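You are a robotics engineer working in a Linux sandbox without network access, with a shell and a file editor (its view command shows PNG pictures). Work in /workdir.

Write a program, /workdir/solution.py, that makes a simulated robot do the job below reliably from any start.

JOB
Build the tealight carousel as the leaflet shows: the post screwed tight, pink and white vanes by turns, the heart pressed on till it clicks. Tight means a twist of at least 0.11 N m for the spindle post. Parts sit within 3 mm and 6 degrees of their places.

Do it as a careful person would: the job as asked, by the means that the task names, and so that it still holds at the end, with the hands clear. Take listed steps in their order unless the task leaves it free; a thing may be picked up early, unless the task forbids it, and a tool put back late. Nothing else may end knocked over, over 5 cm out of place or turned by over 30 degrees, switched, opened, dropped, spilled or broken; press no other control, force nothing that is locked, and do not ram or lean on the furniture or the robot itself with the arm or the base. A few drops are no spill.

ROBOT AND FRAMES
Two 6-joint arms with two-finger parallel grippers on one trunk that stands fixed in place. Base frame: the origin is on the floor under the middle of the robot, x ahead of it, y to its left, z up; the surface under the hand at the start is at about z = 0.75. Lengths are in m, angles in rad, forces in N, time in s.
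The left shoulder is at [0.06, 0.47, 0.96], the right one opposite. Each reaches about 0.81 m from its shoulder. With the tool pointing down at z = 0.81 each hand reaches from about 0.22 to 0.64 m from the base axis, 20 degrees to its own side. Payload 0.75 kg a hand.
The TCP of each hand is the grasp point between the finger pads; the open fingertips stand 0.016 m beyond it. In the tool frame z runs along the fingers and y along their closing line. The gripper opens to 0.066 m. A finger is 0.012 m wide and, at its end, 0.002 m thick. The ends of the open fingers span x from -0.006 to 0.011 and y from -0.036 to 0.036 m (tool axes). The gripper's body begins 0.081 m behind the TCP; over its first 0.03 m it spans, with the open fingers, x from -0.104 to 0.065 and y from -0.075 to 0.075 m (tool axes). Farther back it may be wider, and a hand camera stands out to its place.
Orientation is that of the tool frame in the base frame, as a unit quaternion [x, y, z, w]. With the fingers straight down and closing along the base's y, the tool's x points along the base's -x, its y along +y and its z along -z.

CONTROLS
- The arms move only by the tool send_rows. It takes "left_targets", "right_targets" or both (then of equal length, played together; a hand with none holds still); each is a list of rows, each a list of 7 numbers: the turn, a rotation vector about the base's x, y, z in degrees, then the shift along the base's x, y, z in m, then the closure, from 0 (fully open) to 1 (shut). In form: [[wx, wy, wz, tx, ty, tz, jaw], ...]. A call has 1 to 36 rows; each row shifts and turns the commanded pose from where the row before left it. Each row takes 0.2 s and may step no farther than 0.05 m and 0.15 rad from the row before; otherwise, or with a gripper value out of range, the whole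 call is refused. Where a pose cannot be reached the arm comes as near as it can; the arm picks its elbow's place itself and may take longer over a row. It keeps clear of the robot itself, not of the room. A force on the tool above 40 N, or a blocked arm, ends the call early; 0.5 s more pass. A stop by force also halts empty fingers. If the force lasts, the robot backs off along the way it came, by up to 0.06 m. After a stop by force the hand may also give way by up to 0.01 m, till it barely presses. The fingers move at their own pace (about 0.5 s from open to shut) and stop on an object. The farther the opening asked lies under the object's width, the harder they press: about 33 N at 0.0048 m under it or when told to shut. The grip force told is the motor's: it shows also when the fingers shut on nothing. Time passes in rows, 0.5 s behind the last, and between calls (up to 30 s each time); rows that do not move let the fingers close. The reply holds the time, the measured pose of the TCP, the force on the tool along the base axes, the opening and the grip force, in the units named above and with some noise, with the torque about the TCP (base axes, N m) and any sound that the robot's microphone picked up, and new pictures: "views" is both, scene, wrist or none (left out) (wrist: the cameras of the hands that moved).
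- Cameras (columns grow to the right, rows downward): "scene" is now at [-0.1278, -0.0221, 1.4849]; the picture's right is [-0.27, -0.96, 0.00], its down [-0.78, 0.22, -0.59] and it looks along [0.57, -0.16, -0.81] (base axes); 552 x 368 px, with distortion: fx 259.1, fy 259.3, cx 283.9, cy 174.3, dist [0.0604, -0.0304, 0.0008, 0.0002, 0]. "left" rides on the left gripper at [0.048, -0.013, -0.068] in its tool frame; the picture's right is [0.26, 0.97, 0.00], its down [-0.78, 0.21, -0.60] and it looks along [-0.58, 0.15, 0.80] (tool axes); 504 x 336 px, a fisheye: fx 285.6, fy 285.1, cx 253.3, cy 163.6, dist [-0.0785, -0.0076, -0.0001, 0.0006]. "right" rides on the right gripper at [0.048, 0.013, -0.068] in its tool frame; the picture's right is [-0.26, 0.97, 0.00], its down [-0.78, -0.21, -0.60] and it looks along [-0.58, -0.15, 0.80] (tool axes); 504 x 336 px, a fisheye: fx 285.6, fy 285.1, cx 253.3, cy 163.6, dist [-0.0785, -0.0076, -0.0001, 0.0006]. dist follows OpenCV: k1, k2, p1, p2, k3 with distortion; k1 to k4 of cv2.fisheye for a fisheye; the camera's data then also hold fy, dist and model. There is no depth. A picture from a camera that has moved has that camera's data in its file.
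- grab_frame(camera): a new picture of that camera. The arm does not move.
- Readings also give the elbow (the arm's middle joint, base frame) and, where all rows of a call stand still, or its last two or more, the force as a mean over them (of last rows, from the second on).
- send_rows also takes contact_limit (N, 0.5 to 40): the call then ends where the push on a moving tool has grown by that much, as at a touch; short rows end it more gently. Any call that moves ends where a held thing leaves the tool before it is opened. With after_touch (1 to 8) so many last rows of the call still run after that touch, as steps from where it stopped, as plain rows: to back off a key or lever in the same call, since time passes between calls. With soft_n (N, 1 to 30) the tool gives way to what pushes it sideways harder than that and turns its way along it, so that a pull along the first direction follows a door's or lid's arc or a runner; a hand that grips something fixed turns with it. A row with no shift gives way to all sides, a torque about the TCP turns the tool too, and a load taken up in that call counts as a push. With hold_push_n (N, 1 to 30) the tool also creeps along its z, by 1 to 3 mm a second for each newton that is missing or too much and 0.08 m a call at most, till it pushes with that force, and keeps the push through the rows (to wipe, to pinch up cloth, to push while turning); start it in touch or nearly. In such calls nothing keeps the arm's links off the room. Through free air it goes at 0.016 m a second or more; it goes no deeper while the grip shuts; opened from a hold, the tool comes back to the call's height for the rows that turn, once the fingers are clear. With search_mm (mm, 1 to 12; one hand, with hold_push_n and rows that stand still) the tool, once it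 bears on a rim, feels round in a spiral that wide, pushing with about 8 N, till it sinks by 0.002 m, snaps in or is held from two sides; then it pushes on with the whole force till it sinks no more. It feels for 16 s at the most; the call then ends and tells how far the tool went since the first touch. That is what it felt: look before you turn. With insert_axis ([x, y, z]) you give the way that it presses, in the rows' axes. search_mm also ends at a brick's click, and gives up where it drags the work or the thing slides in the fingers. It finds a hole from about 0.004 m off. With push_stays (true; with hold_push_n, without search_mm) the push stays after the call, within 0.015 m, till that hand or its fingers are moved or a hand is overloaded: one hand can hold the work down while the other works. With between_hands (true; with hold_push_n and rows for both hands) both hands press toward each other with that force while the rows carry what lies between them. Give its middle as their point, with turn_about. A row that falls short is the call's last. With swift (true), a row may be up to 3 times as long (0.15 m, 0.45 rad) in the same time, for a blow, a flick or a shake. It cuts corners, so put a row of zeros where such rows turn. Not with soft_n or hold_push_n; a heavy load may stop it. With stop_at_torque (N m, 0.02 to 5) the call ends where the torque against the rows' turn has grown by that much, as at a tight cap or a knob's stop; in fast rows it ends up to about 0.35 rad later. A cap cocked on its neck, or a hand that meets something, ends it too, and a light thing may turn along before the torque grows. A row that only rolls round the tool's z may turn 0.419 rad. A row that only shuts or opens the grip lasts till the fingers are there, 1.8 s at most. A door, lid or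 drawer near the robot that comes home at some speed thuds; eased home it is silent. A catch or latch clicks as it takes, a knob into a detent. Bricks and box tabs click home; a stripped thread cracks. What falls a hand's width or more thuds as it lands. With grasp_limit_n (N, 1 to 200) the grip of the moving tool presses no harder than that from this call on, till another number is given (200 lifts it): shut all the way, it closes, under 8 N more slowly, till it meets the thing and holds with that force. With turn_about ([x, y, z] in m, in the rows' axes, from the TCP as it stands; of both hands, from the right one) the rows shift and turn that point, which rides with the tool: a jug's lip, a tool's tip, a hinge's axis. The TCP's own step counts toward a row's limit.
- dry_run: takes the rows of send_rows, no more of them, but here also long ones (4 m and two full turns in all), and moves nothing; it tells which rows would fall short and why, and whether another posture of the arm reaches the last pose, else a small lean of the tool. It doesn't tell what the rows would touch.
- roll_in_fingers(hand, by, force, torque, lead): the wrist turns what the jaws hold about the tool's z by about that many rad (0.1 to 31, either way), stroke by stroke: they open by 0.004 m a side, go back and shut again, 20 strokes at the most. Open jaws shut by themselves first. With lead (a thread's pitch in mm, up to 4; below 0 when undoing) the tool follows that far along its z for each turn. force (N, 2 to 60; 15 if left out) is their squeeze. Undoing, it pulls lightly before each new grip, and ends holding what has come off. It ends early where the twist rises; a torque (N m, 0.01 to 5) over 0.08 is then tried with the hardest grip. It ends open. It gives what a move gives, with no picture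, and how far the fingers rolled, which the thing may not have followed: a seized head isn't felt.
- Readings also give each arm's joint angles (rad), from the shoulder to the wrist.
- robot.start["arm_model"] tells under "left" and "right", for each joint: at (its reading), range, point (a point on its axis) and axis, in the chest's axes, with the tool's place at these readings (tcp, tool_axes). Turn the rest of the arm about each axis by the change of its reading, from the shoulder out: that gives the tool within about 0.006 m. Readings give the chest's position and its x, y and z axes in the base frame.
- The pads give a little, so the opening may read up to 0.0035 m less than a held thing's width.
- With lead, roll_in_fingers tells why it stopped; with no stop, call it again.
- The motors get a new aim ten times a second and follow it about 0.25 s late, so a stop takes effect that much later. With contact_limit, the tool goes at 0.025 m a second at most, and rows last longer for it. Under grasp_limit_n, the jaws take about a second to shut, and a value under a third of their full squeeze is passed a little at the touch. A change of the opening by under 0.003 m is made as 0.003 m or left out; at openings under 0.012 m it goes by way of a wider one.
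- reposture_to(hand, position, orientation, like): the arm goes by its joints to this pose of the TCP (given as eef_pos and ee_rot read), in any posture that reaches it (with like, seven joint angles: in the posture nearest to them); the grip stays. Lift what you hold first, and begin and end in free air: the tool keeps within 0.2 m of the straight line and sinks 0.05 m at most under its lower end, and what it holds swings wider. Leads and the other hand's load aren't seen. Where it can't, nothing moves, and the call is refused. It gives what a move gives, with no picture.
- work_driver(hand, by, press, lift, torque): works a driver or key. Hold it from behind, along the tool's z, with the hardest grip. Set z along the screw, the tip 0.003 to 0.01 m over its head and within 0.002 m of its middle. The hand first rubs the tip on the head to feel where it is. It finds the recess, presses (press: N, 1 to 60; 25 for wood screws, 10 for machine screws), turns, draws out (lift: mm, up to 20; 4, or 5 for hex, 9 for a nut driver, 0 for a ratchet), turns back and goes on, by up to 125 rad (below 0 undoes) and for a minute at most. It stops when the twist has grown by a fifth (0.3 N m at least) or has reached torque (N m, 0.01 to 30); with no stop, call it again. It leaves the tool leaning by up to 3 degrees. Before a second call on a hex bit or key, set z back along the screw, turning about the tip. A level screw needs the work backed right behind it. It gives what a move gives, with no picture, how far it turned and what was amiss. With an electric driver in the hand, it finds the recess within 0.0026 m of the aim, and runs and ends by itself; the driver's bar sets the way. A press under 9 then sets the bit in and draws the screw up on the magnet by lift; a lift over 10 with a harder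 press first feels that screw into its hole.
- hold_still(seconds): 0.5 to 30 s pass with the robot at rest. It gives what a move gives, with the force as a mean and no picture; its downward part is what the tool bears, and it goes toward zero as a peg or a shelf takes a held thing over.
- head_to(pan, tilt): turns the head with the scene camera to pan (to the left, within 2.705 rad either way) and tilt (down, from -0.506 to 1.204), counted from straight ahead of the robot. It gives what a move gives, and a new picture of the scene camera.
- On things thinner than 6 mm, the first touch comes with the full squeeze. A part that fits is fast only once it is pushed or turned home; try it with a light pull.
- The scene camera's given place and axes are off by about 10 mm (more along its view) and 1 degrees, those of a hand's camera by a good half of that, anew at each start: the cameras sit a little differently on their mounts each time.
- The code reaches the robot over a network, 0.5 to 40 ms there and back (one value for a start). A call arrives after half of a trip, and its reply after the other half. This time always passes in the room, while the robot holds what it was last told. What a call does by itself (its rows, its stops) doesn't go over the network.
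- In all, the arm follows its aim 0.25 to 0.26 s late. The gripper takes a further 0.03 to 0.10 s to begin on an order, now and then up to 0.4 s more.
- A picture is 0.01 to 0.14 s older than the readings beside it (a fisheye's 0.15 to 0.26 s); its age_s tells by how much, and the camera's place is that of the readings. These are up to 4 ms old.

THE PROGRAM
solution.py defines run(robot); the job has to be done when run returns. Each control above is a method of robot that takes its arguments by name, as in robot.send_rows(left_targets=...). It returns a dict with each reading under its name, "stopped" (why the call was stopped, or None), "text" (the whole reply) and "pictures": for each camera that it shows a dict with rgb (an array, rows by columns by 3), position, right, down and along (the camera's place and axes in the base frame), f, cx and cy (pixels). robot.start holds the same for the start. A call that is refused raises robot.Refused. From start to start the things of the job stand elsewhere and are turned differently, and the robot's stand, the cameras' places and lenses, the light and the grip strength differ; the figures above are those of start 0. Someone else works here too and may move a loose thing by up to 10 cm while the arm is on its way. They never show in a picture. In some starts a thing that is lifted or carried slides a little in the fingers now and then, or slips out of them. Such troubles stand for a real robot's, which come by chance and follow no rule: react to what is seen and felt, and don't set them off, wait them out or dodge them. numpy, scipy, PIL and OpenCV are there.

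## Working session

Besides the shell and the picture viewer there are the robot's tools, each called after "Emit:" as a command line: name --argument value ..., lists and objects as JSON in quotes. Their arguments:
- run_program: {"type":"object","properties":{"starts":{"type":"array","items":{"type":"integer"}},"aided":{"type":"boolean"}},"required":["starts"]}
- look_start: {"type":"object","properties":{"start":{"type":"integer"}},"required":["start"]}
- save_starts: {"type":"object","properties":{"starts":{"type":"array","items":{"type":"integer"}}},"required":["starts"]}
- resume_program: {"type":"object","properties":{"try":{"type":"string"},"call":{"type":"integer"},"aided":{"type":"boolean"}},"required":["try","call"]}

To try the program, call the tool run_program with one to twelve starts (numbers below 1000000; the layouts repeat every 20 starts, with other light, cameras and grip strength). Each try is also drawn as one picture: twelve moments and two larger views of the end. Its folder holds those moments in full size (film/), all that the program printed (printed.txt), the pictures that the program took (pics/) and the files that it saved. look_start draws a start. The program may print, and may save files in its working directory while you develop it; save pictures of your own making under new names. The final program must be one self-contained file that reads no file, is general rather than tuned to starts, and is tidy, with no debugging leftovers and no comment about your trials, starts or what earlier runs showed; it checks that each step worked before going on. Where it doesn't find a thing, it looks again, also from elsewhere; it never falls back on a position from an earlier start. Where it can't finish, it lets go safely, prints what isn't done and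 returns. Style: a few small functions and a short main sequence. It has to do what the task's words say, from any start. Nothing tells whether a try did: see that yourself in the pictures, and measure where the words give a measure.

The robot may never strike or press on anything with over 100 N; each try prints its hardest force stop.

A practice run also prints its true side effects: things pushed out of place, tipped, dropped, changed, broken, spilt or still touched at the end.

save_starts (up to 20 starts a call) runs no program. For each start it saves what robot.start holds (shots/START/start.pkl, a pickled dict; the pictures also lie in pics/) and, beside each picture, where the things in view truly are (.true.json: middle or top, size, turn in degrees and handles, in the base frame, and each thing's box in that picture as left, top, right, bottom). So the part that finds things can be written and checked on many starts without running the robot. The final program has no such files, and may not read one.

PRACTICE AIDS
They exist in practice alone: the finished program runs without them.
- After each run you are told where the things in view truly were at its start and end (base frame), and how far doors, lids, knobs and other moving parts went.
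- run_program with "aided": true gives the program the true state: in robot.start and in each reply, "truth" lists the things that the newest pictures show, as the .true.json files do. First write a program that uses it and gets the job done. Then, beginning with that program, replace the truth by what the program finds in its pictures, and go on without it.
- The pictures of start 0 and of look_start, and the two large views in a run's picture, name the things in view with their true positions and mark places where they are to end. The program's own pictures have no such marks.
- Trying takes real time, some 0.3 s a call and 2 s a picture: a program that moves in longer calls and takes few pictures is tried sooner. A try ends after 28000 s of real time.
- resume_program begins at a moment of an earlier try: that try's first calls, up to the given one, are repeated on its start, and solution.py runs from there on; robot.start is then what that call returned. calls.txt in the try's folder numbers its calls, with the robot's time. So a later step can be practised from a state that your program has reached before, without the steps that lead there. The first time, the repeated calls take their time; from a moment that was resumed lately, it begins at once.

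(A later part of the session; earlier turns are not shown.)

View /workdir/v/m0.png

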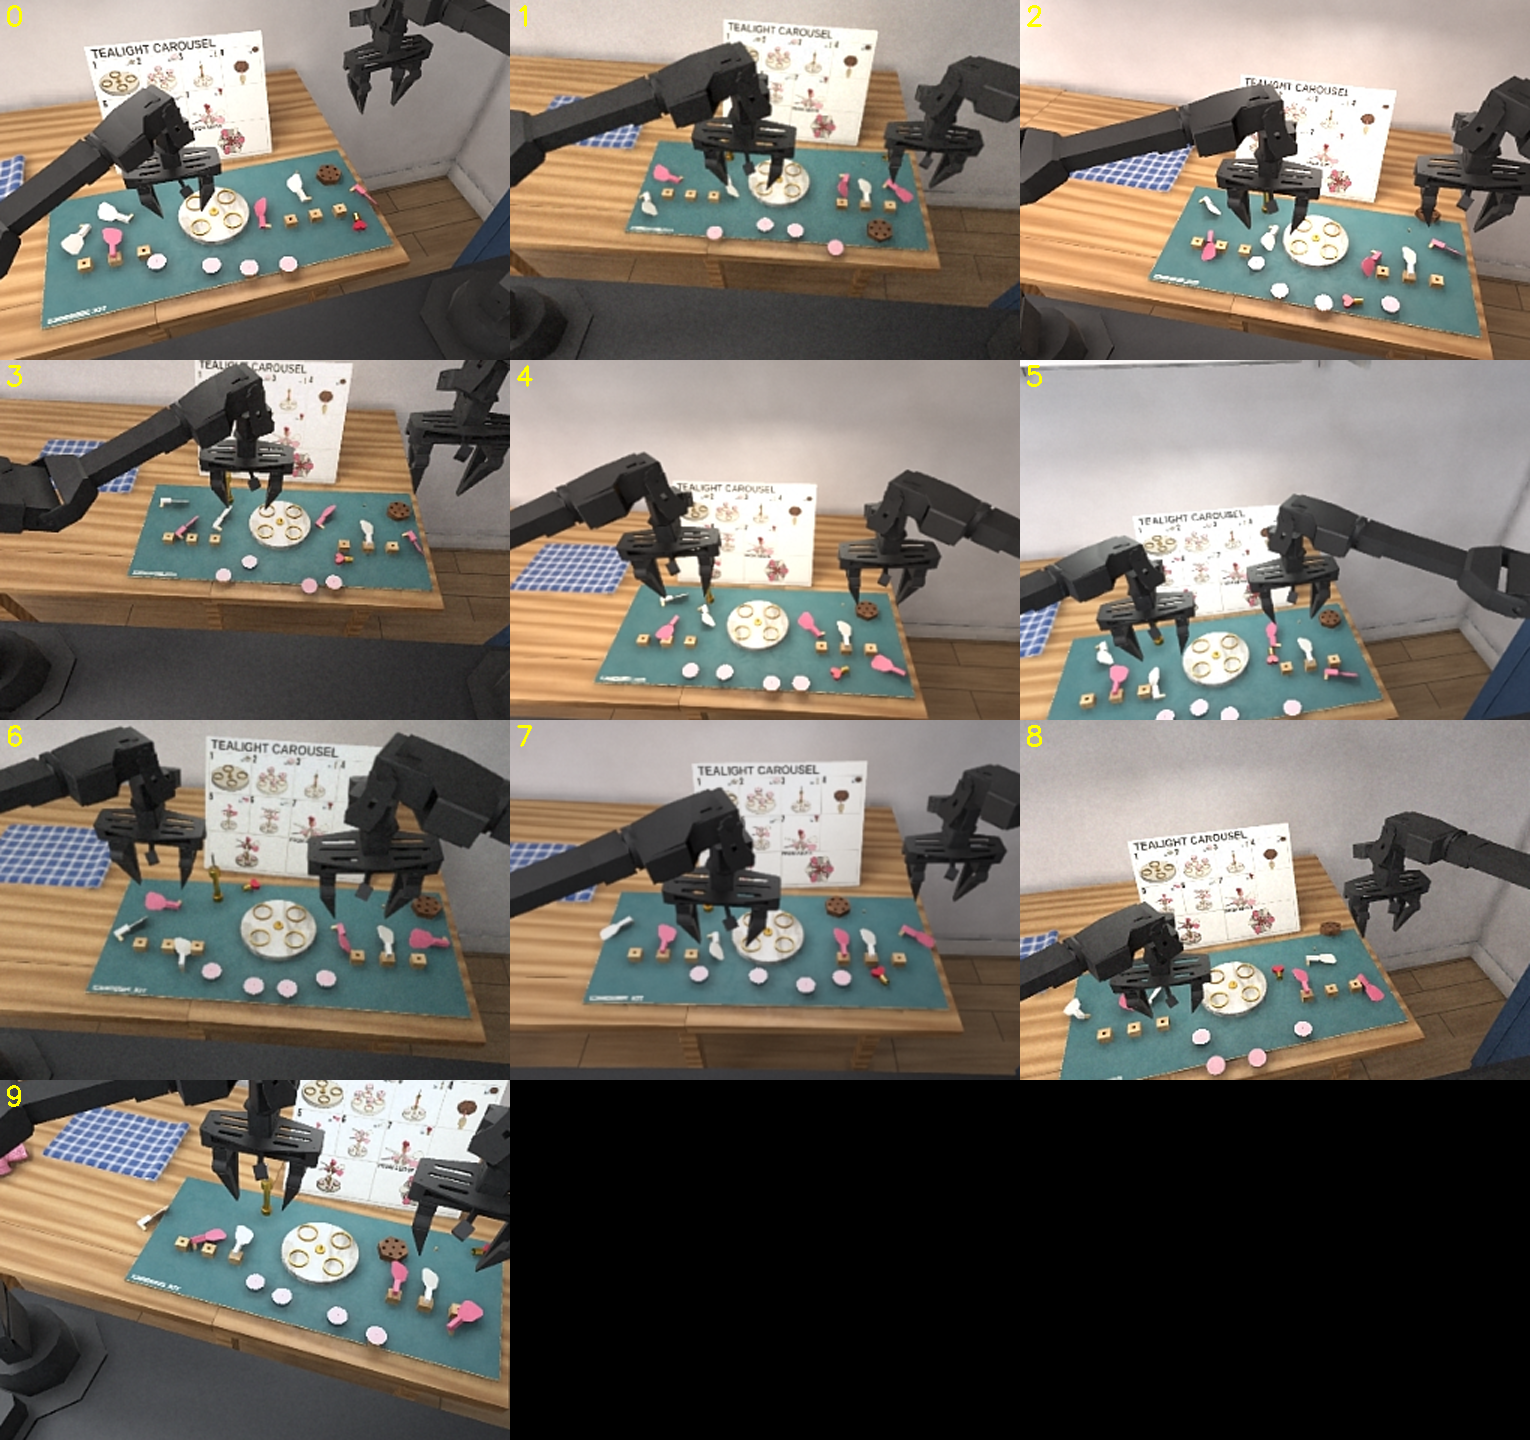

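```bash
mkdir -p /workdir/dev; cd /workdir; cat > dev/base0.py <<'E'
import numpy as np, cv2, pickle, os, time
from scipy.spatial.transform import Rotation as Rot
np.set_printoptions(precision=4, suppress=True, linewidth=160)
def rx(a): return Rot.from_euler('x',a,degrees=True).as_matrix()
def ry(a): return Rot.from_euler('y',a,degrees=True).as_matrix()
def rz(a): return Rot.from_euler('z',a,degrees=True).as_matrix()
R0=np.diag([-1.,1,-1])
def tool(az,tilt,roll=0): return rz(az)@ry(-tilt)@R0@rz(roll)
SH={'left':np.array([.06,.47,.96]),'right':np.array([.06,-.47,.96])}
def azim(h,p): return np.degrees(np.arctan2(p[1]-SH[h][1],p[0]-SH[h][0]))
class Arm:
    def __init__(s,robot,h):
        s.robot=robot; s.h=h; s.r=robot.start
        s.p,s.R=s.meas(); s.jaw=0
    def meas(s): return np.array(s.r[s.h+'_eef_pos']),Rot.from_quat(s.r[s.h+'_ee_rot']).as_matrix()
    def move(s,p=None,R=None,jaw=None,views='none',step=0.04,still=2,**kw):
        p=s.p if p is None else np.array(p,float); R=s.R if R is None else R
        if jaw is not None: s.jaw=jaw
        w=Rot.from_matrix(R@s.R.T).as_rotvec(); d=p-s.p
        n=max(1,int(np.ceil(max(np.linalg.norm(d)/step,np.linalg.norm(w)/0.14))))
        rows=[list(np.degrees(w/n))+list(d/n)+[s.jaw]]*n+[[0]*6+[s.jaw]]*still
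        while rows:
            part,rows=rows[:36],rows[36:]
            s.r=s.robot.send_rows(**{s.h+'_targets':[[float(x) for x in r] for r in part]},views=views if not rows else 'none',**kw)
        s.p,s.R=p,R
        mp,mR=s.meas()
        print(s.h,'cmd',p,'err',(mp-p)*1000,np.degrees(Rot.from_matrix(mR@R.T).as_rotvec()),'F',s.r[s.h+'_ft_force'],'T',s.r[s.h+'_wrist_torque'],'gap',s.r[s.h+'_finger_gap'],'q',s.r[s.h+'_joint angles'],s.r['stopped'])
        return s.r
E
cat dev/base0.py > solution.py; cat >> solution.py <<'E'
def run(robot):
    print(os.getcwd(), [m for m in dir(robot) if not m.startswith('_')])
    L=Arm(robot,'left'); Rr=Arm(robot,'right')
    L.move([0.40,0.25,1.02],tool(-30,20))
    print(L.r['text'])
    for y in (-0.16,-0.065,0.03):
        for z in (0.98,0.90):
            r=Rr.move([0.60,y,z],tool(15,45),views='wrist')
    print(r['text'])
    print(r.get('truth'))
    Rr.move([0.45,-0.3,1.0],tool(20,10),views='both')
    for p,az,t in [([0.53,-0.38,0.84],0,0),([0.46,-0.18,0.84],30,0),([0.40,-0.39,0.83],0,0),([0.51,-0.29,0.83],30,0),([0.49,-0.08,0.85],40,10),([0.32,-0.12,0.83],50,0)]:
        Rr.move(p,tool(az,t),views='wrist')
    Rr.move([0.35,-0.3,1.0],tool(20,10))
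    for p,az,t in [([0.46,0.17,0.85],-30,0),([0.52,0.13,0.88],-35,30),([0.52,0.13,0.84],-35,40)]:
        L.move(p,tool(az,t),views='wrist')
E
```

```text
(no output)
```

Emit:
run_program --starts '[0]' --aided true

```text
start 0: the program ran to its end; ended at 34 s after 18 calls; force stops 0; side effects: none; picture: runs/003_start0/film.png
truly, at the start (base frame, m): pink tealight middle [0.386, 0.081, 0.77], turned -117.0 degrees; pink tealight middle [0.346, -0.031, 0.77], turned -105.0 degrees; pink tealight middle [0.318, -0.108, 0.77], turned -34.0 degrees; pink tealight middle [0.305, -0.192, 0.77], turned 0.0 degrees; rotor hub middle [0.543, -0.379, 0.768], turned -10.0 degrees; pink vane middle [0.459, -0.179, 0.77], turned -10.0 degrees; white vane middle [0.552, 0.16, 0.77], turned 55.0 degrees; pink vane middle [0.456, 0.167, 0.78], turned 0.0 degrees; white vane middle [0.515, -0.29, 0.77], turned 7.0 degrees; pink vane middle [0.449, -0.438, 0.766], turned -162.0 degrees; white vane middle [0.501, 0.248, 0.77], turned 149.0 degrees; spindle post middle [0.58, 0.085, 0.828], turned -90.0 degrees; heart finial middle [0.378, -0.389, 0.767], turned -99.0 degrees; carousel kit board middle [0.47, -0.065, 0.764], turned -90.0 degrees; carousel plinth middle [0.49, -0.065, 0.775], turned -90.0 degrees
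truly, at the end (base frame, m): pink tealight middle [0.386, 0.081, 0.77], turned -117.0 degrees; pink tealight middle [0.346, -0.031, 0.77], turned -105.0 degrees; pink tealight middle [0.318, -0.108, 0.77], turned -34.0 degrees; pink tealight middle [0.305, -0.192, 0.77], turned 0.0 degrees; rotor hub middle [0.543, -0.379, 0.768], turned -10.0 degrees; pink vane middle [0.459, -0.179, 0.77], turned -10.0 degrees; white vane middle [0.552, 0.16, 0.77], turned 55.0 degrees; pink vane middle [0.456, 0.167, 0.78], turned 0.0 degrees; white vane middle [0.515, -0.29, 0.77], turned 7.0 degrees; pink vane middle [0.449, -0.438, 0.766], turned -162.0 degrees; white vane middle [0.501, 0.248, 0.77], turned 149.0 degrees; spindle post middle [0.58, 0.085, 0.828], turned -90.0 degrees; heart finial middle [0.378, -0.389, 0.767], turned -99.0 degrees; carousel plinth middle [0.49, -0.065, 0.775], turned -90.0 degrees; carousel kit board middle [0.47, -0.065, 0.764], turned -90.0 degrees; carousel leaflet middle [0.789, -0.062, 0.883], turned -93.0 degrees
_z': [0.757, 0.776]}, {'name': 'carousel plinth', 'centre': [0.49, -0.065, 0.775], 'size': [0.168, 0.168, 0.033], 'yaw': -90.0, 'tilt': 0, 'foot_top_z': [0.759, 0.792]}, {'name': 'carousel kit board', 'centre': [0.47, -0.065, 0.764], 'size': [0.76, 0.34, 0.029], 'yaw': -90.0, 'tilt': 0, 'foot_top_z': [0.75, 0.779]}, {'name': 'carousel leaflet', 'centre': [0.789, -0.062, 0.883], 'size': [0.42, 0.193, 0.265], 'yaw': -93.0, 'tilt': 0, 'foot_top_z': [0.75, 1.015]}]
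right cmd [ 0.45 -0.3   1.  ] err [ -1.6 -30.1 -27. ] [0.2661 0.3746 0.0357] F [8.7, 4.3, 1.5] T [-0.03, -0.09, -0.04] gap 0.0659 q [0.342, 0.105, 0.0, 1.744, 0.009, 1.124, -0.01] None
right cmd [ 0.53 -0.38  0.84] err [ -8.  -29.5 -26.4] [0.2292 0.2292 0.2292] F [-11.1, -0.6, 1.9] T [0.06, -0.05, 0.05] gap 0.0659 q [0.127, 0.585, 0.0, 1.564, 0.005, 0.997, 0.12] None
right cmd [ 0.46 -0.18  0.84] err [ -6.4 -33.1 -24.8] [ 0.081   0.1403 -0.3438] F [-9.5, -6.1, 1.8] T [0.08, -0.05, -0.09] gap 0.0659 q [0.576, 0.593, 0.0, 1.541, 0.005, 1.009, 0.054] None
right cmd [ 0.4  -0.39  0.83] err [ -4.5 -30.6 -26.3] [ 0.1146  0.2292 -0.1146] F [6.9, 1.8, -3.6] T [-0.01, 0.07, -0.09] gap 0.0659 q [0.145, 0.291, 0.0, 2.135, 0.003, 0.717, 0.143] None
right cmd [ 0.51 -0.29  0.83] err [ -7.3 -33.6 -27.1] [ 0.3025  0.1998 -0.6763] F [-9.1, -3.7, 2.1] T [0.07, -0.09, -0.13] gap 0.0659 q [0.316, 0.606, 0.0, 1.569, 0.009, 0.97, -0.201] None
right cmd [ 0.49 -0.08  0.85] err [ -5.  -35.3 -30.2] [ 0.1681  0.2908 -0.0455] F [-9.6, -8.3, 1.1] T [0.11, -0.04, 0.1] gap 0.0659 q [0.693, 0.74, 0.0, 1.26, 0.009, 0.969, -0.009] None
right cmd [ 0.32 -0.12  0.83] err [  0.1 -33.9 -30.5] [-0.0898  0.4637 -0.0977] F [6.4, 6.7, -3.4] T [-0.07, 0.06, 0.11] gap 0.0659 q [0.88, 0.468, 0.0, 1.84, 0.007, 0.841, 0.003] None
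right cmd [ 0.35 -0.3   1.  ] err [ -0.4 -28.9 -27.2] [0.1636 0.2406 0.1366] F [2.9, 1.8, -1.7] T [-0.07, -0.09, -0.03] gap 0.0659 q [0.464, -0.182, 0.0, 2.08, -0.019, 1.075, 0.119] None
left cmd [0.46 0.17 0.85] err [-0.9  5.2  4.2] [-0.759   1.1525  0.0929] F [-8.9, 7.6, 0.6] T [-0.02, -0.17, -0.15] gap 0.0659 q [0.628, 0.614, 0.0, 1.358, 0.024, 1.178, 0.096] None
left cmd [0.52 0.13 0.88] err [-2.9  2.1 -7.7] [-0.0559  1.9431 -0.386 ] F [10.1, -6.6, -2.6] T [0.09, 0.13, 0.1] gap 0.0659 q [0.632, 0.546, 0.0, 1.499, 0.021, 0.6, 0.005] None
left cmd [0.52 0.13 0.84] err [-0.5  1.3  6.8] [-0.9571  1.0337 -0.4054] F [1.8, -1.6, 2.1] T [0.09, 0.15, 0.06] gap 0.0659 q [0.632, 0.546, 0.0, 1.688, 0.047, 0.216, -0.021] None
```

```bash
cd /workdir/runs/003_start0; ls . pics; cut -c1-420 printed.txt | head -40; cat calls.txt | cut -c1-200
```

```text
.:
calls.txt
film
film.png
pics
printed.txt
solution.py

pics:
000_left.json
000_left.png
000_right.json
000_right.png
000_scene.json
000_scene.png
002_right.json
002_right.png
003_right.json
003_right.png
005_right.json
005_right.png
006_right.json
006_right.png
007_right.json
007_right.png
008_right.json
008_right.png
010_right.json
010_right.png
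010_scene.json
010_scene.png
011_right.json
011_right.png
012_right.json
012_right.png
013_right.json
013_right.png
015_right.json
015_right.png
016_right.json
016_right.png
017_right.json
017_right.png
020_left.json
020_left.png
021_left.json
021_left.png
023_left.json
023_left.png
/workdir/runs/003_start0 ['Refused', 'start']
left cmd [0.4  0.25 1.02] err [ 1.3 -0.4  2. ] [-0.8159  1.2541 -0.3377] F [7.6, -5.9, 1.7] T [0.12, 0.11, 0.07] gap 0.0659 q [0.569, -0.049, 0.0, 1.794, 0.009, 1.061, 0.04] None
time: 2.4
left_eef_pos: [0.4013, 0.2496, 1.022]
left_ee_rot: [0.256, 0.952, -0.055, 0.159]
left_ft_force: [7.6, -5.9, 1.7]
left_mean force: [6.94, -5.12, 1.72]
left_wrist_torque: [0.12, 0.11, 0.07]
left_finger_gap: 0.0659
left_gripper_force: 0.0
left_joint angles: [0.569, -0.049, 0.0, 1.794, 0.009, 1.061, 0.04]
left_elbow: [0.0979, 0.4459, 1.2632]
right_eef_pos: [0.4484, -0.3986, 1.0449]
right_ee_rot: [-0.001, 1.0, -0.003, -0.012]
right_ft_force: [-2.5, 0.0, -1.6]
right_mean force: [-2.01, 0.06, -1.58]
right_wrist_torque: [0.02, -0.07, -0.01]
right_finger_gap: 0.0659
right_gripper_force: 0.0
right_joint angles: [0.182, 0.136, 0.0, 1.449, 0.0, 1.581, 0.18]
right_elbow: [0.1582, -0.452, 1.2491]
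left joints allow a turn about the tool's z of: [2.967, -2.967]
chest position: [0.0, -0.0001, 0.9601]
chest axes: [[1.0, 0.0, 0.0], [0.0, 1.0, 0.0], [0.0, 0.0, 1.0]]
head pan, tilt: [-0.272, 0.939]
right cmd [ 0.6  -0.16  0.98] err [-4.2 -4.4 -7. ] [-0.75    0.6753  0.4048] F [-9.4, -6.3, -0.5] T [-0.08, 0.11, -0.04] gap 0.0659 q [0.593, 0.494, 0.0, 1.346, -0.417, 0.602, 0.579] None
right cmd [ 0.6  -0.16  0.9 ] err [ 0.3 -2.2  0. ] [-0.1377 -0.3379 -0.1481] F [0.7, 0.4, 2.7] T [-0.09, 0.08, -0.05] gap 0.0659 q [0.593, 0.597, 0.0, 1.44, -0.621, 0.415, 0.815] None
right cmd [ 0.6   -0.065  0.98 ] err [-1.3 -4.3 -7.2] [-0.5332  0.2325 -0.2776] F [-13.1, -11.6, -2.2] T [0.09, -0.1, -0.02] gap 0.0659 q [0.738, 0.737, 0.0, 0.925, -0.466, 0.82, 0.681] None
right cmd [ 0.6   -0.065  0.9  ] err [ 1.1 -1.9 -1.4] [-0.1811 -0.3436 -0.0431] F [2.7, 2.5, 3.0] T [-0.1, 0.14, -0.05] gap 0.0659 q [0.738, 0.81, 0.0, 1.049, -0.585, 0.639, 0.834] None
right cmd [0.6  0.03 0.98] err [ -0.4 -33.1 -34.6] [-0.7251  0.2072 -0.1111] F [-7.4, -7.7, 1.2] T [0.03, -0.1, -0.06] gap 0.0659 q [0.819, 1.121, 0.0, 0.283, -0.443, 1.091, 0.628] None
right cmd [0.6  0.03 0.9 ] err [ -0.7 -33.2 -39.1] [-0.9885  0.3863  0.1718] F [10.4, 10.2, -0.1] T [-0.09, 0.14, -0.03] gap 0.0659 q [0.82, 1.103, 0.0, 0.597, -0.539, 0.829, 0.792] None
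time: 12.0
left_eef_pos: [0.4004, 0.2504, 1.0216]
left_ee_rot: [0.255, 0.952, -0.055, 0.159]
left_ft_force: [4.9, -3.9, 0.2]
left_mean force: [4.7, -3.6, 0.82]
left_wrist_torque: [0.07, 0.06, 0.07]
left_finger_gap: 0.0659
left_gripper_force: 0.0
left_joint angles: [0.569, -0.052, 0.0, 1.798, 0.01, 1.059, 0.04]
1 2.4 s send_rows
2 4.9 s send_rows
3 6.2 s send_rows
4 8.0 s send_rows
5 9.3 s send_rows
6 10.6 s send_rows
7 12.0 s send_rows
8 15.0 s send_rows
9 16.9 s send_rows
10 19.1 s send_rows
11 21.2 s send_rows
12 23.0 s send_rows
13 25.1 s send_rows
14 27.1 s send_rows
15 29.4 s send_rows
16 31.4 s send_rows
17 33.1 s send_rows
18 34.5 s send_rows
```

View /workdir/runs/003_start0/film.png

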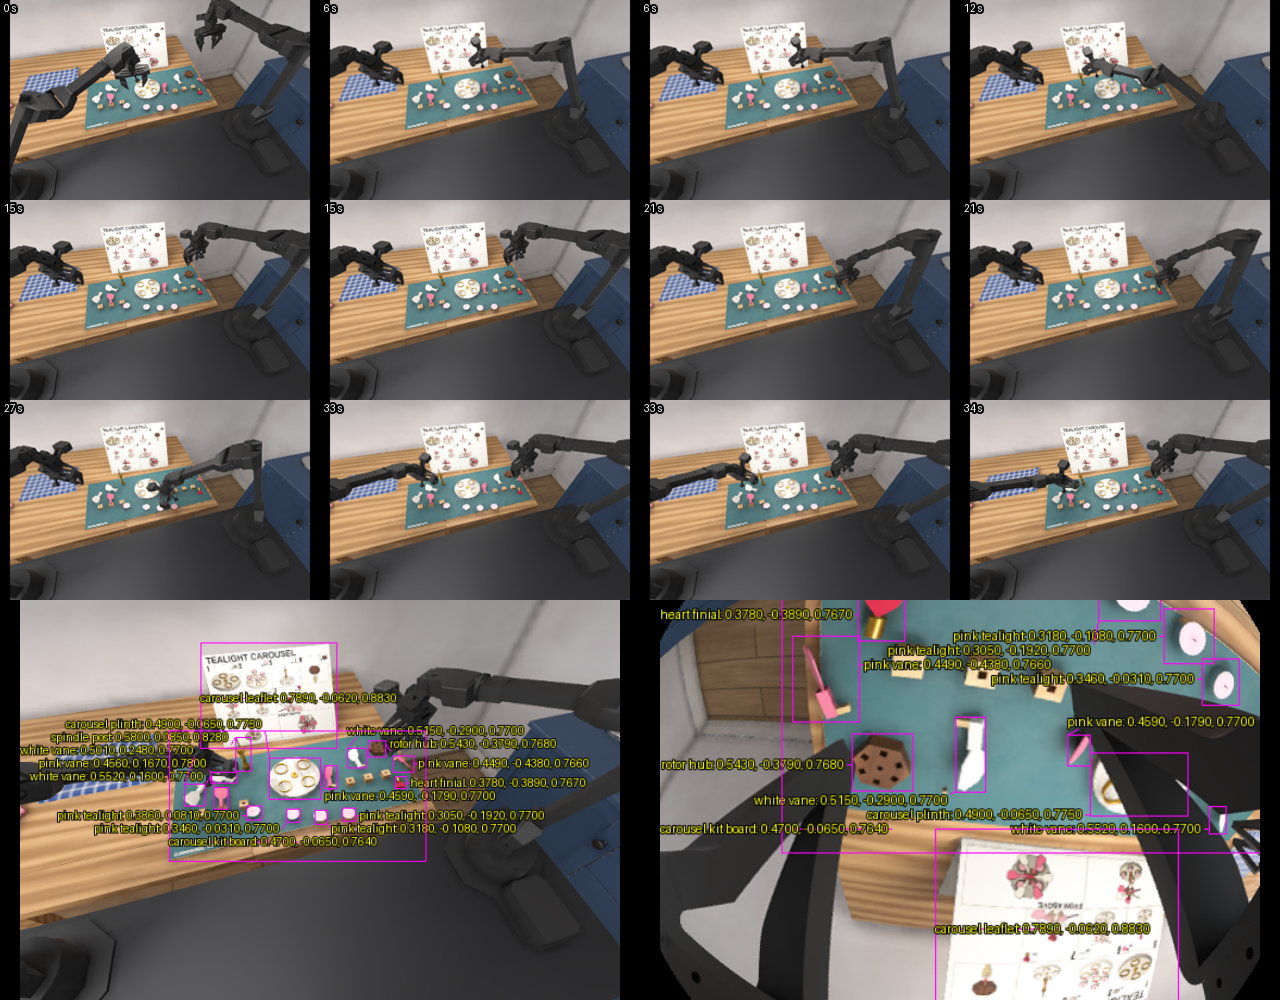

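```bash
cd /workdir; cat > dev/mont.py <<'E'
import sys,cv2,numpy as np
# usage: mont.py out scale cols rot files...
out,sc,cols,rot=sys.argv[1],float(sys.argv[2]),int(sys.argv[3]),int(sys.argv[4])
ims=[]
for f in sys.argv[5:]:
    im=cv2.imread(f)
    if rot and 'scene' not in f: im=im[::-1,::-1]
    im=cv2.resize(im,(int(504*sc),int(336*sc)),interpolation=cv2.INTER_CUBIC)
    cv2.putText(im,f.split('/')[-1][:-4],(5,20),0,0.6,(0,255,255),2)
    ims.append(im)
while len(ims)%cols: ims.append(ims[0]*0)
cv2.imwrite(out,np.vstack([np.hstack(ims[i:i+cols]) for i in range(0,len(ims),cols)]))
E
P=runs/003_start0/pics; python3 dev/mont.py v/a.png 1.8 2 1 $P/002_right.png $P/003_right.png $P/005_right.png $P/006_right.png $P/007_right.png $P/008_right.png;  python3 dev/mont.py v/b.png 1.3 3 0 $P/01[1-7]_right.png $P/02?_left.png
```

```text
(no output)
```

View /workdir/v/a.png

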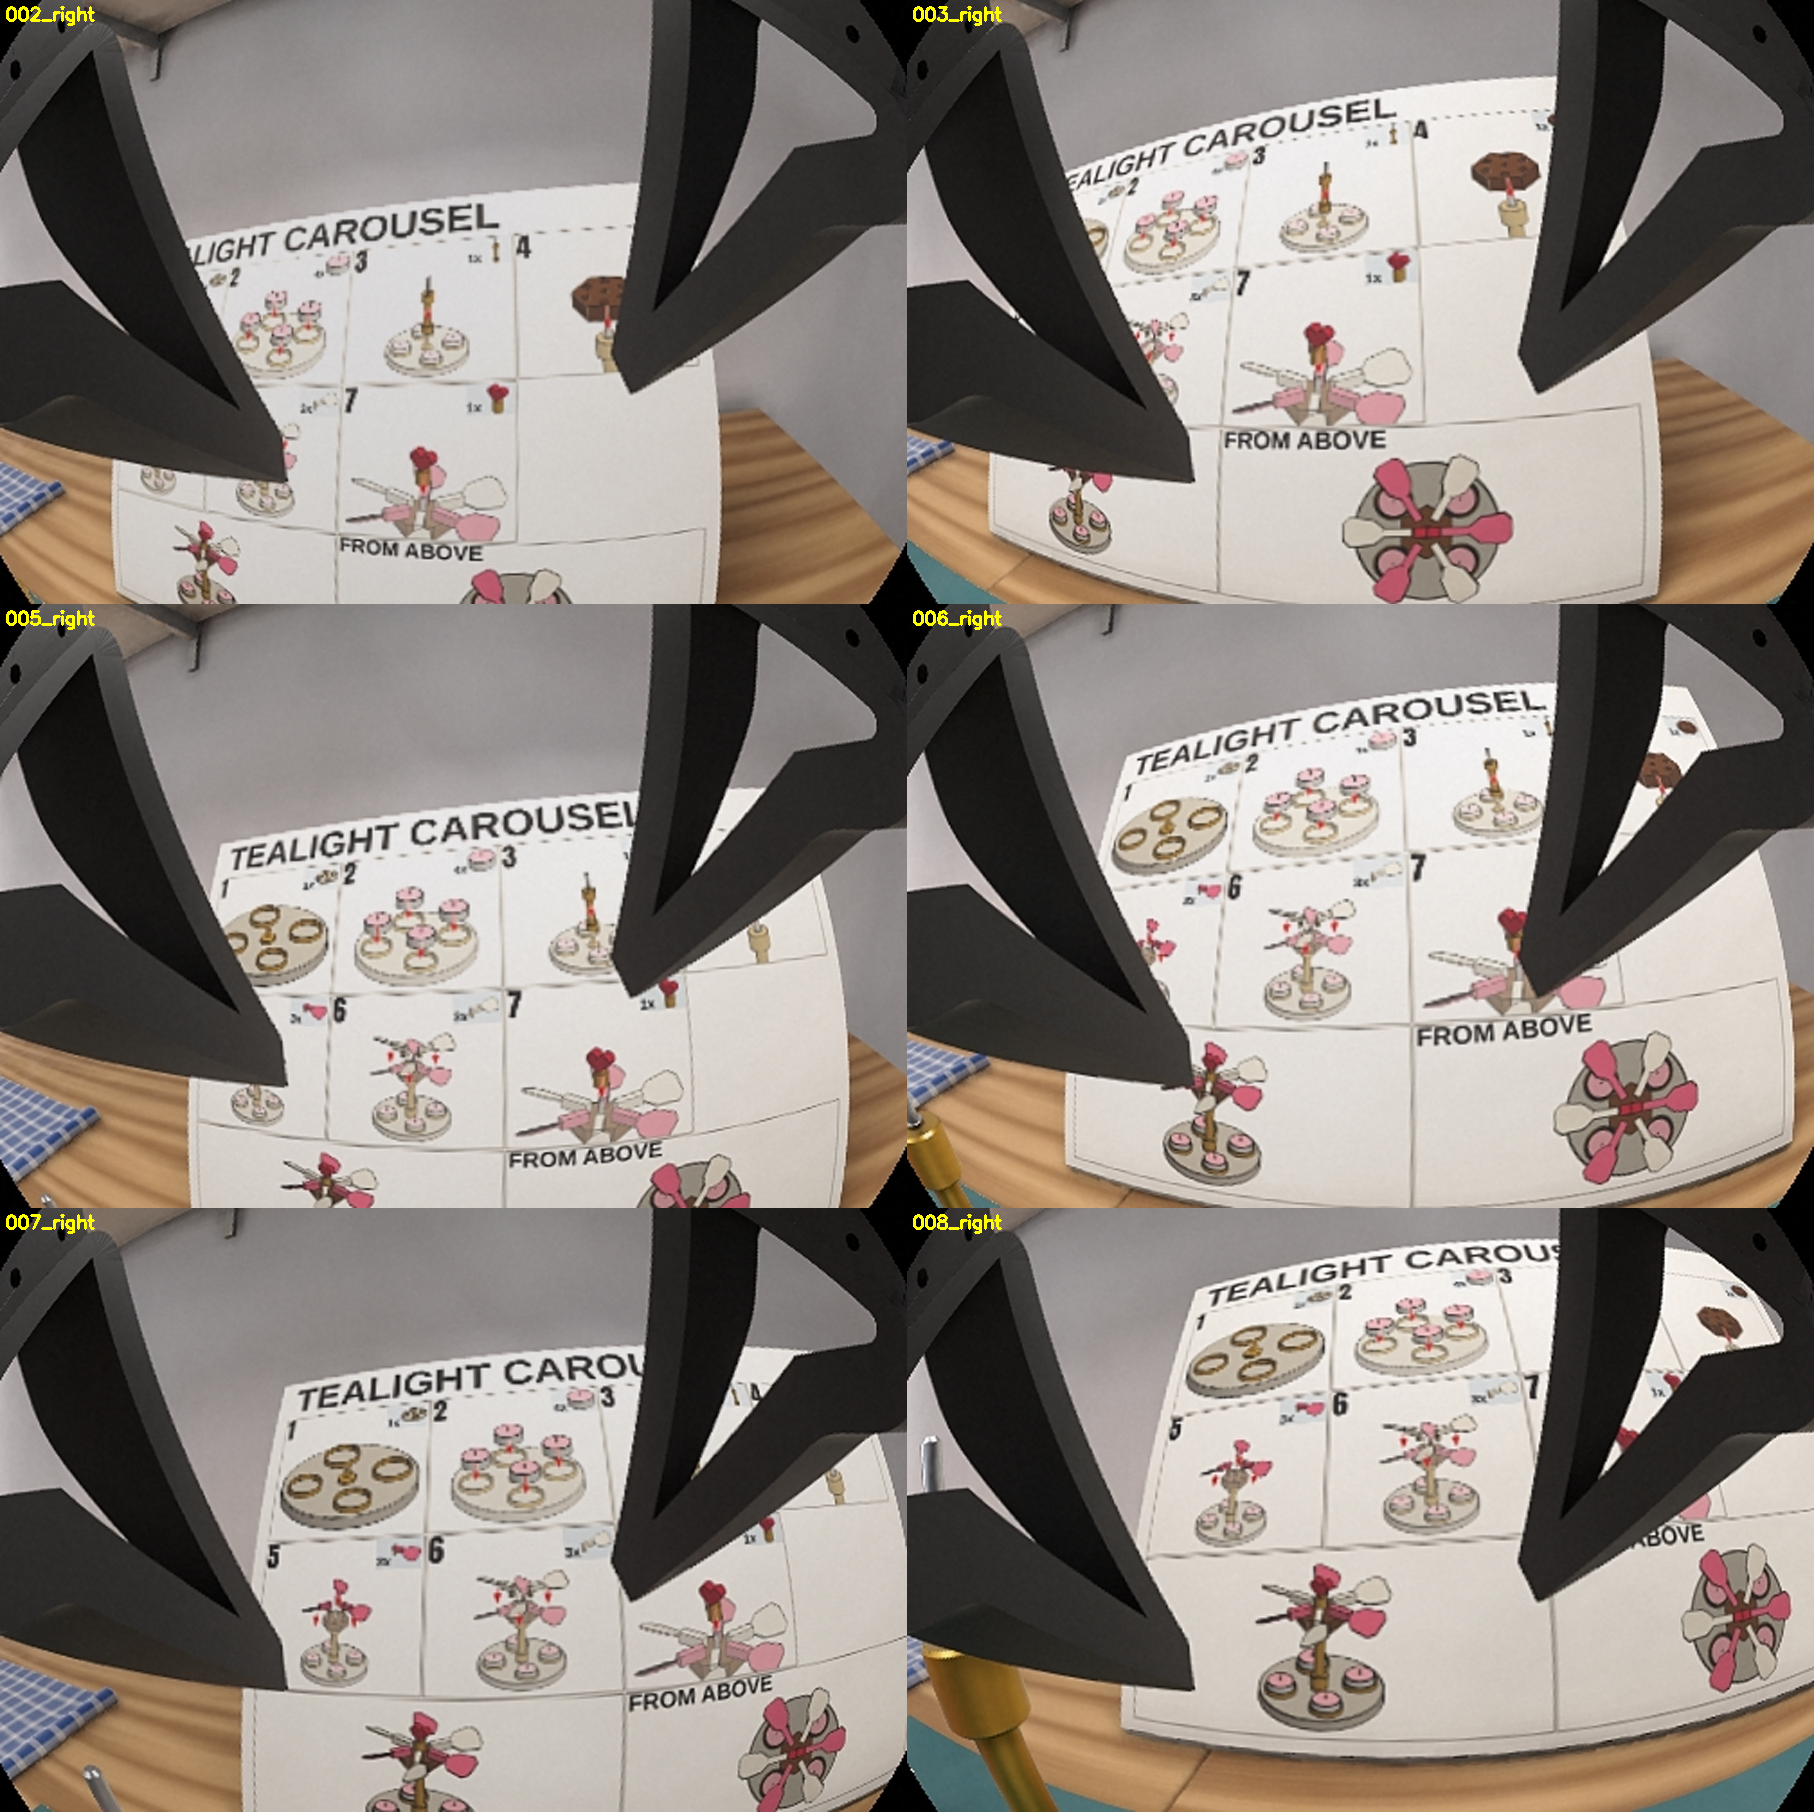

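View /workdir/v/b.png

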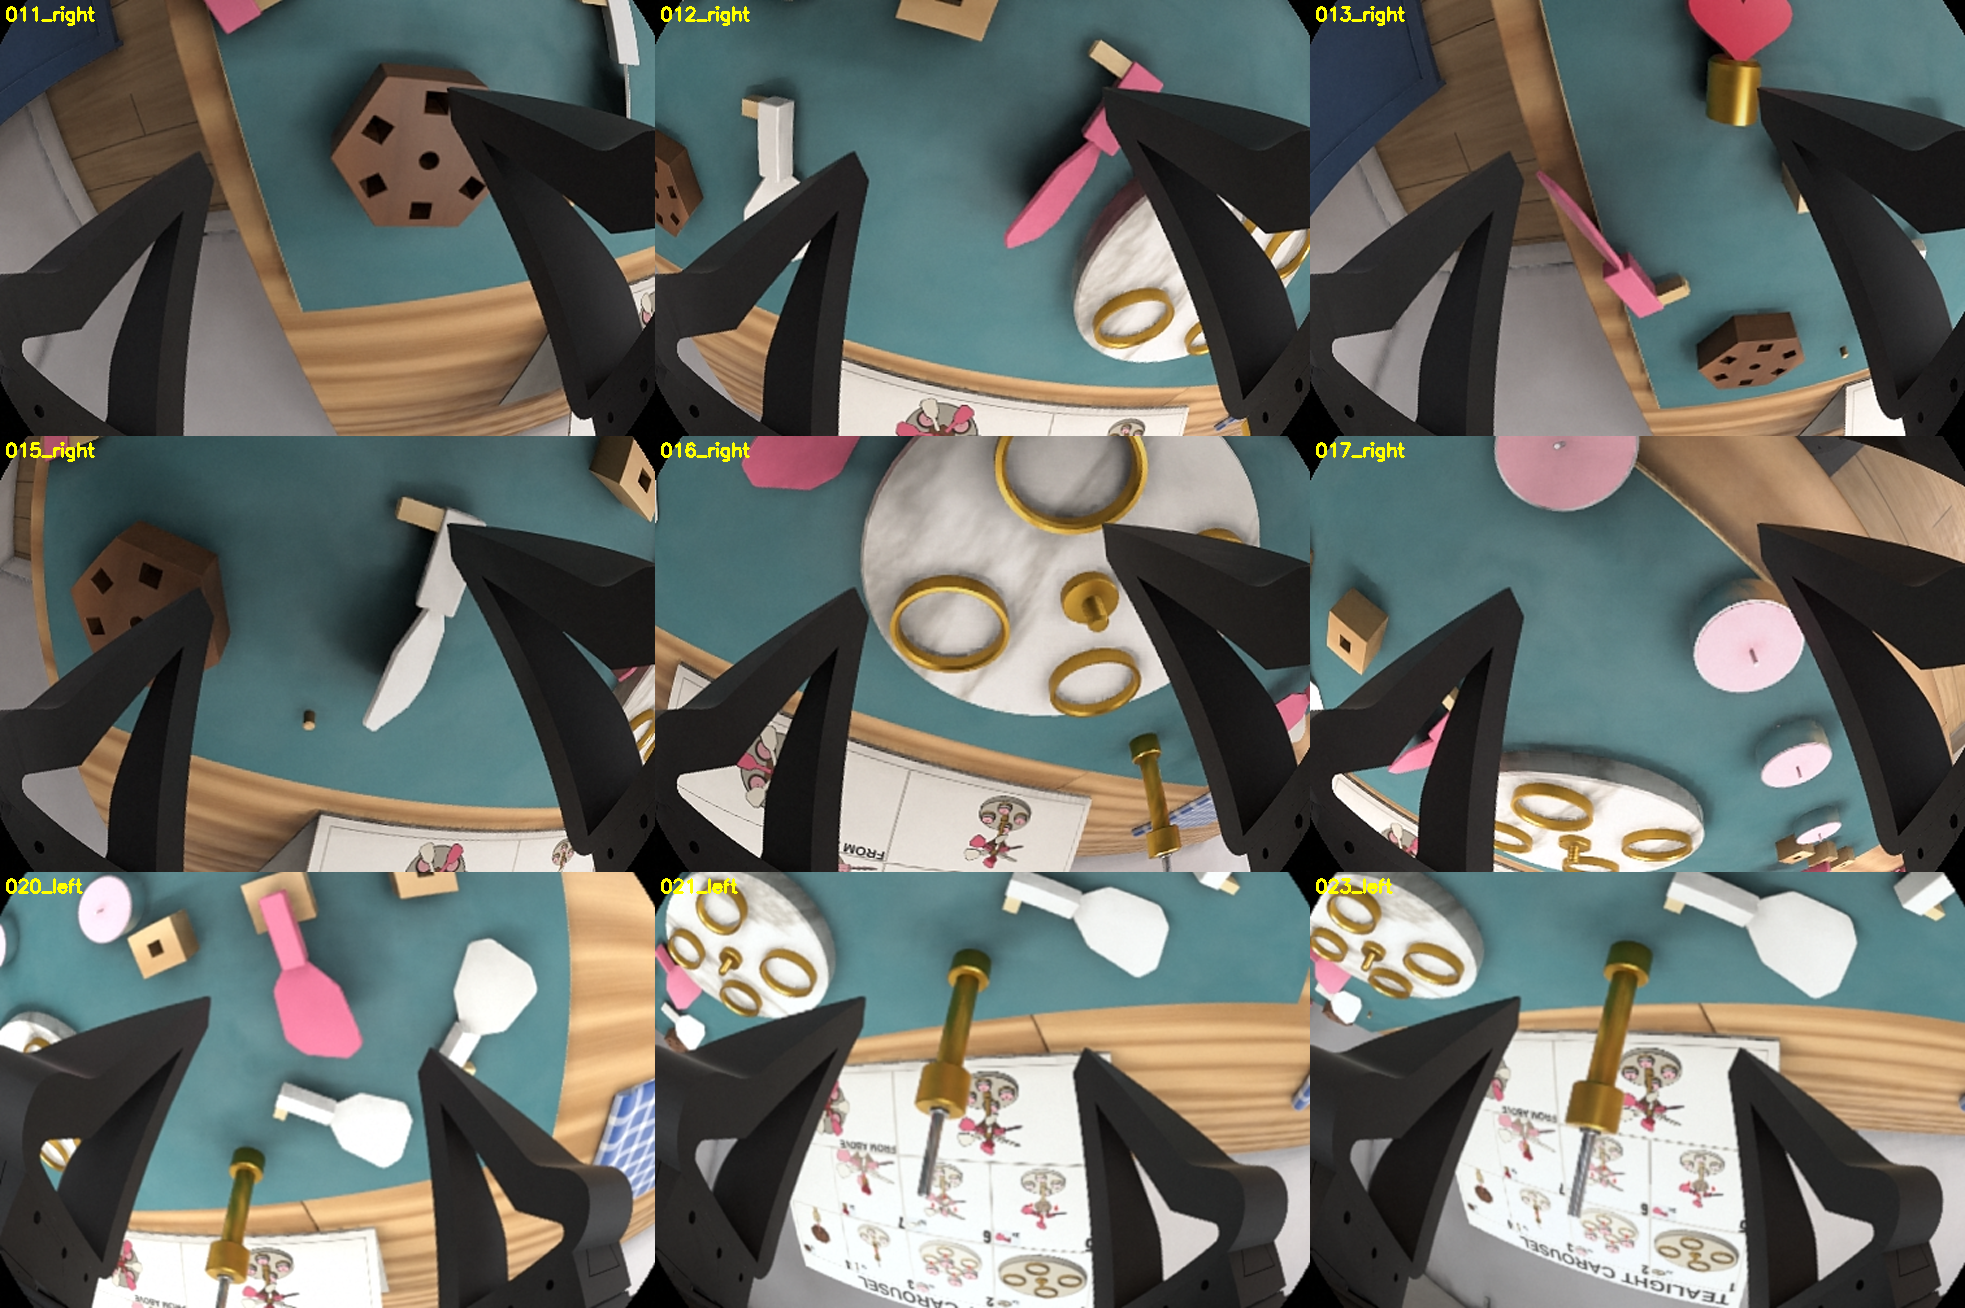

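```bash
cd /workdir; ls -l --time-style=full-iso runs/003_start0 runs/003_start0/pics | awk '{print $7,$9}' | head -30; grep -n "short\|reach" runs/003_start0/printed.txt | cut -c1-300; sed -n 40,62p runs/003_start0/printed.txt | cut -c1-250; python3 - <<'E'
import pickle,numpy as np
for s in range(0,20,2):
    d=pickle.load(open(f'/workdir/shots/{s}/start.pkl','rb'))
    for c in ('left','right'):
        p=d['pictures'][c]
        from scipy.spatial.transform import Rotation as R
        Rt=R.from_quat(d[c+'_ee_rot']).as_matrix()
        print(s,c,p['f'],p['fy'],p['cx'],p['cy'],p['dist'],p['rgb'].shape,np.round(Rt.T@(p['position']-d[c+'_eef_pos']),4),np.round(Rt.T@p['along'],3), p['rgb'].mean(axis=(0,1)).round())
E
```

```text
 
 
00:00:00.000000000 calls.txt
06:55:34.242220993 film
00:00:00.000000000 film.png
06:55:26.653993098 pics
06:55:26.666221333 printed.txt
06:54:49.905088998 solution.py
 
 
 
00:00:00.000000000 000_left.json
00:00:00.000000000 000_left.png
00:00:00.000000000 000_right.json
00:00:00.000000000 000_right.png
00:00:00.000000000 000_scene.json
00:00:00.000000000 000_scene.png
00:00:00.000000000 002_right.json
00:00:00.000000000 002_right.png
00:00:00.000000000 003_right.json
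00:00:00.000000000 003_right.png
00:00:00.000000000 005_right.json
00:00:00.000000000 005_right.png
00:00:00.000000000 006_right.json
00:00:00.000000000 006_right.png
00:00:00.000000000 007_right.json
00:00:00.000000000 007_right.png
00:00:00.000000000 008_right.json
00:00:00.000000000 008_right.png
00:00:00.000000000 010_right.json
left_joint angles: [0.569, -0.052, 0.0, 1.798, 0.01, 1.059, 0.04]
left_elbow: [0.0969, 0.4461, 1.263]
right_eef_pos: [0.5993, -0.0032, 0.8609]
right_ee_rot: [-0.125, 0.917, 0.043, 0.375]
right_ft_force: [10.4, 10.2, -0.1]
right_mean force: [9.84, 10.57, -0.62]
right_wrist_torque: [-0.09, 0.14, -0.03]
right_finger_gap: 0.0659
right_gripper_force: 0.1
right_joint angles: [0.82, 1.103, 0.0, 0.597, -0.539, 0.829, 0.792]
right_elbow: [0.261, -0.255, 1.042]
right joints allow a turn about the tool's z of: [2.269, -3.84]
chest position: [0.0, -0.0001, 0.9601]
chest axes: [[1.0, 0.0, 0.0], [0.0, 1.0, 0.0], [0.0, 0.0, 1.0]]
head pan, tilt: [-0.272, 0.939]
[{'name': 'pink tealight', 'centre': [0.386, 0.081, 0.77], 'size': [0.038, 0.038, 0.023], 'yaw': -117.0, 'tilt': 0, 'foot_top_z': [0.759, 0.782]}, {'name': 'pink tealight', 'centre': [0.346, -0.031, 0.77], 'size': [0.038, 0.038, 0.023], 'yaw': -105.0
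right cmd [ 0.45 -0.3   1.  ] err [ -1.6 -30.1 -27. ] [0.2661 0.3746 0.0357] F [8.7, 4.3, 1.5] T [-0.03, -0.09, -0.04] gap 0.0659 q [0.342, 0.105, 0.0, 1.744, 0.009, 1.124, -0.01] None
right cmd [ 0.53 -0.38  0.84] err [ -8.  -29.5 -26.4] [0.2292 0.2292 0.2292] F [-11.1, -0.6, 1.9] T [0.06, -0.05, 0.05] gap 0.0659 q [0.127, 0.585, 0.0, 1.564, 0.005, 0.997, 0.12] None
right cmd [ 0.46 -0.18  0.84] err [ -6.4 -33.1 -24.8] [ 0.081   0.1403 -0.3438] F [-9.5, -6.1, 1.8] T [0.08, -0.05, -0.09] gap 0.0659 q [0.576, 0.593, 0.0, 1.541, 0.005, 1.009, 0.054] None
right cmd [ 0.4  -0.39  0.83] err [ -4.5 -30.6 -26.3] [ 0.1146  0.2292 -0.1146] F [6.9, 1.8, -3.6] T [-0.01, 0.07, -0.09] gap 0.0659 q [0.145, 0.291, 0.0, 2.135, 0.003, 0.717, 0.143] None
right cmd [ 0.51 -0.29  0.83] err [ -7.3 -33.6 -27.1] [ 0.3025  0.1998 -0.6763] F [-9.1, -3.7, 2.1] T [0.07, -0.09, -0.13] gap 0.0659 q [0.316, 0.606, 0.0, 1.569, 0.009, 0.97, -0.201] None
right cmd [ 0.49 -0.08  0.85] err [ -5.  -35.3 -30.2] [ 0.1681  0.2908 -0.0455] F [-9.6, -8.3, 1.1] T [0.11, -0.04, 0.1] gap 0.0659 q [0.693, 0.74, 0.0, 1.26, 0.009, 0.969, -0.009] None
right cmd [ 0.32 -0.12  0.83] err [  0.1 -33.9 -30.5] [-0.0898  0.4637 -0.0977] F [6.4, 6.7, -3.4] T [-0.07, 0.06, 0.11] gap 0.0659 q [0.88, 0.468, 0.0, 1.84, 0.007, 0.841, 0.003] None
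0 left 285.6 285.1 253.3 163.6 [-0.0785 -0.0076 -0.0001  0.0006] (336, 504, 3) [ 0.047  -0.0127 -0.0678] [-0.576  0.153  0.803] [142. 148. 141.]
0 right 285.6 285.1 253.3 163.6 [-0.0785 -0.0076 -0.0001  0.0006] (336, 504, 3) [ 0.0473  0.0122 -0.067 ] [-0.576 -0.152  0.803] [108. 103.  98.]
2 left 285.6 285.1 253.3 163.6 [-0.0785 -0.0076 -0.0001  0.0006] (336, 504, 3) [ 0.048  -0.0131 -0.0678] [-0.575  0.152  0.804] [132. 132. 124.]
2 right 285.6 285.1 253.3 163.6 [-0.0785 -0.0076 -0.0001  0.0006] (336, 504, 3) [ 0.0479  0.0126 -0.0669] [-0.575 -0.154  0.803] [123. 125. 119.]
4 left 285.6 285.1 253.3 163.6 [-0.0785 -0.0076 -0.0001  0.0006] (336, 504, 3) [ 0.0471 -0.0131 -0.0678] [-0.577  0.152  0.803] [149. 144. 130.]
4 right 285.6 285.1 253.3 163.6 [-0.0785 -0.0076 -0.0001  0.0006] (336, 504, 3) [ 0.0475  0.0122 -0.0672] [-0.576 -0.154  0.803] [121. 123. 118.]
6 left 285.6 285.1 253.3 163.6 [-0.0785 -0.0076 -0.0001  0.0006] (336, 504, 3) [ 0.0481 -0.0127 -0.0676] [-0.576  0.152  0.803] [135. 126. 109.]
6 right 285.6 285.1 253.3 163.6 [-0.0785 -0.0076 -0.0001  0.0006] (336, 504, 3) [ 0.0481  0.0125 -0.0669] [-0.577 -0.153  0.802] [125. 127. 120.]
8 left 285.6 285.1 253.3 163.6 [-0.0785 -0.0076 -0.0001  0.0006] (336, 504, 3) [ 0.0477 -0.0129 -0.068 ] [-0.577  0.153  0.802] [136. 136. 125.]
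8 right 285.6 285.1 253.3 163.6 [-0.0785 -0.0076 -0.0001  0.0006] (336, 504, 3) [ 0.0481  0.0128 -0.0671] [-0.578 -0.154  0.802] [112. 110. 102.]
10 left 285.6 285.1 253.3 163.6 [-0.0785 -0.0076 -0.0001  0.0006] (336, 504, 3) [ 0.0474 -0.0132 -0.0679] [-0.579  0.153  0.801] [141. 142. 132.]
10 right 285.6 285.1 253.3 163.6 [-0.0785 -0.0076 -0.0001  0.0006] (336, 504, 3) [ 0.0477  0.0123 -0.0669] [-0.58  -0.153  0.801] [113. 117. 115.]
12 left 285.6 285.1 253.3 163.6 [-0.0785 -0.0076 -0.0001  0.0006] (336, 504, 3) [ 0.0477 -0.0129 -0.0677] [-0.578  0.153  0.802] [146. 148. 138.]
12 right 285.6 285.1 253.3 163.6 [-0.0785 -0.0076 -0.0001  0.0006] (336, 504, 3) [ 0.0477  0.0123 -0.0671] [-0.576 -0.152  0.803] [137. 136. 130.]
14 left 285.6 285.1 253.3 163.6 [-0.0785 -0.0076 -0.0001  0.0006] (336, 504, 3) [ 0.048  -0.0125 -0.0678] [-0.576  0.152  0.803] [129. 130. 117.]
14 right 285.6 285.1 253.3 163.6 [-0.0785 -0.0076 -0.0001  0.0006] (336, 504, 3) [ 0.048   0.0128 -0.0669] [-0.576 -0.152  0.803] [113. 117. 113.]
16 left 285.6 285.1 253.3 163.6 [-0.0785 -0.0076 -0.0001  0.0006] (336, 504, 3) [ 0.0476 -0.0118 -0.0676] [-0.579  0.152  0.801] [136. 140. 133.]
16 right 285.6 285.1 253.3 163.6 [-0.0785 -0.0076 -0.0001  0.0006] (336, 504, 3) [ 0.0472  0.0131 -0.067 ] [-0.578 -0.155  0.801] [121. 125. 120.]
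18 left 285.6 285.1 253.3 163.6 [-0.0785 -0.0076 -0.0001  0.0006] (336, 504, 3) [ 0.0475 -0.0133 -0.0678] [-0.577  0.152  0.802] [130. 128. 116.]
18 right 285.6 285.1 253.3 163.6 [-0.0785 -0.0076 -0.0001  0.0006] (336, 504, 3) [ 0.0476  0.0122 -0.067 ] [-0.576 -0.154  0.803] [110. 113. 109.]
```

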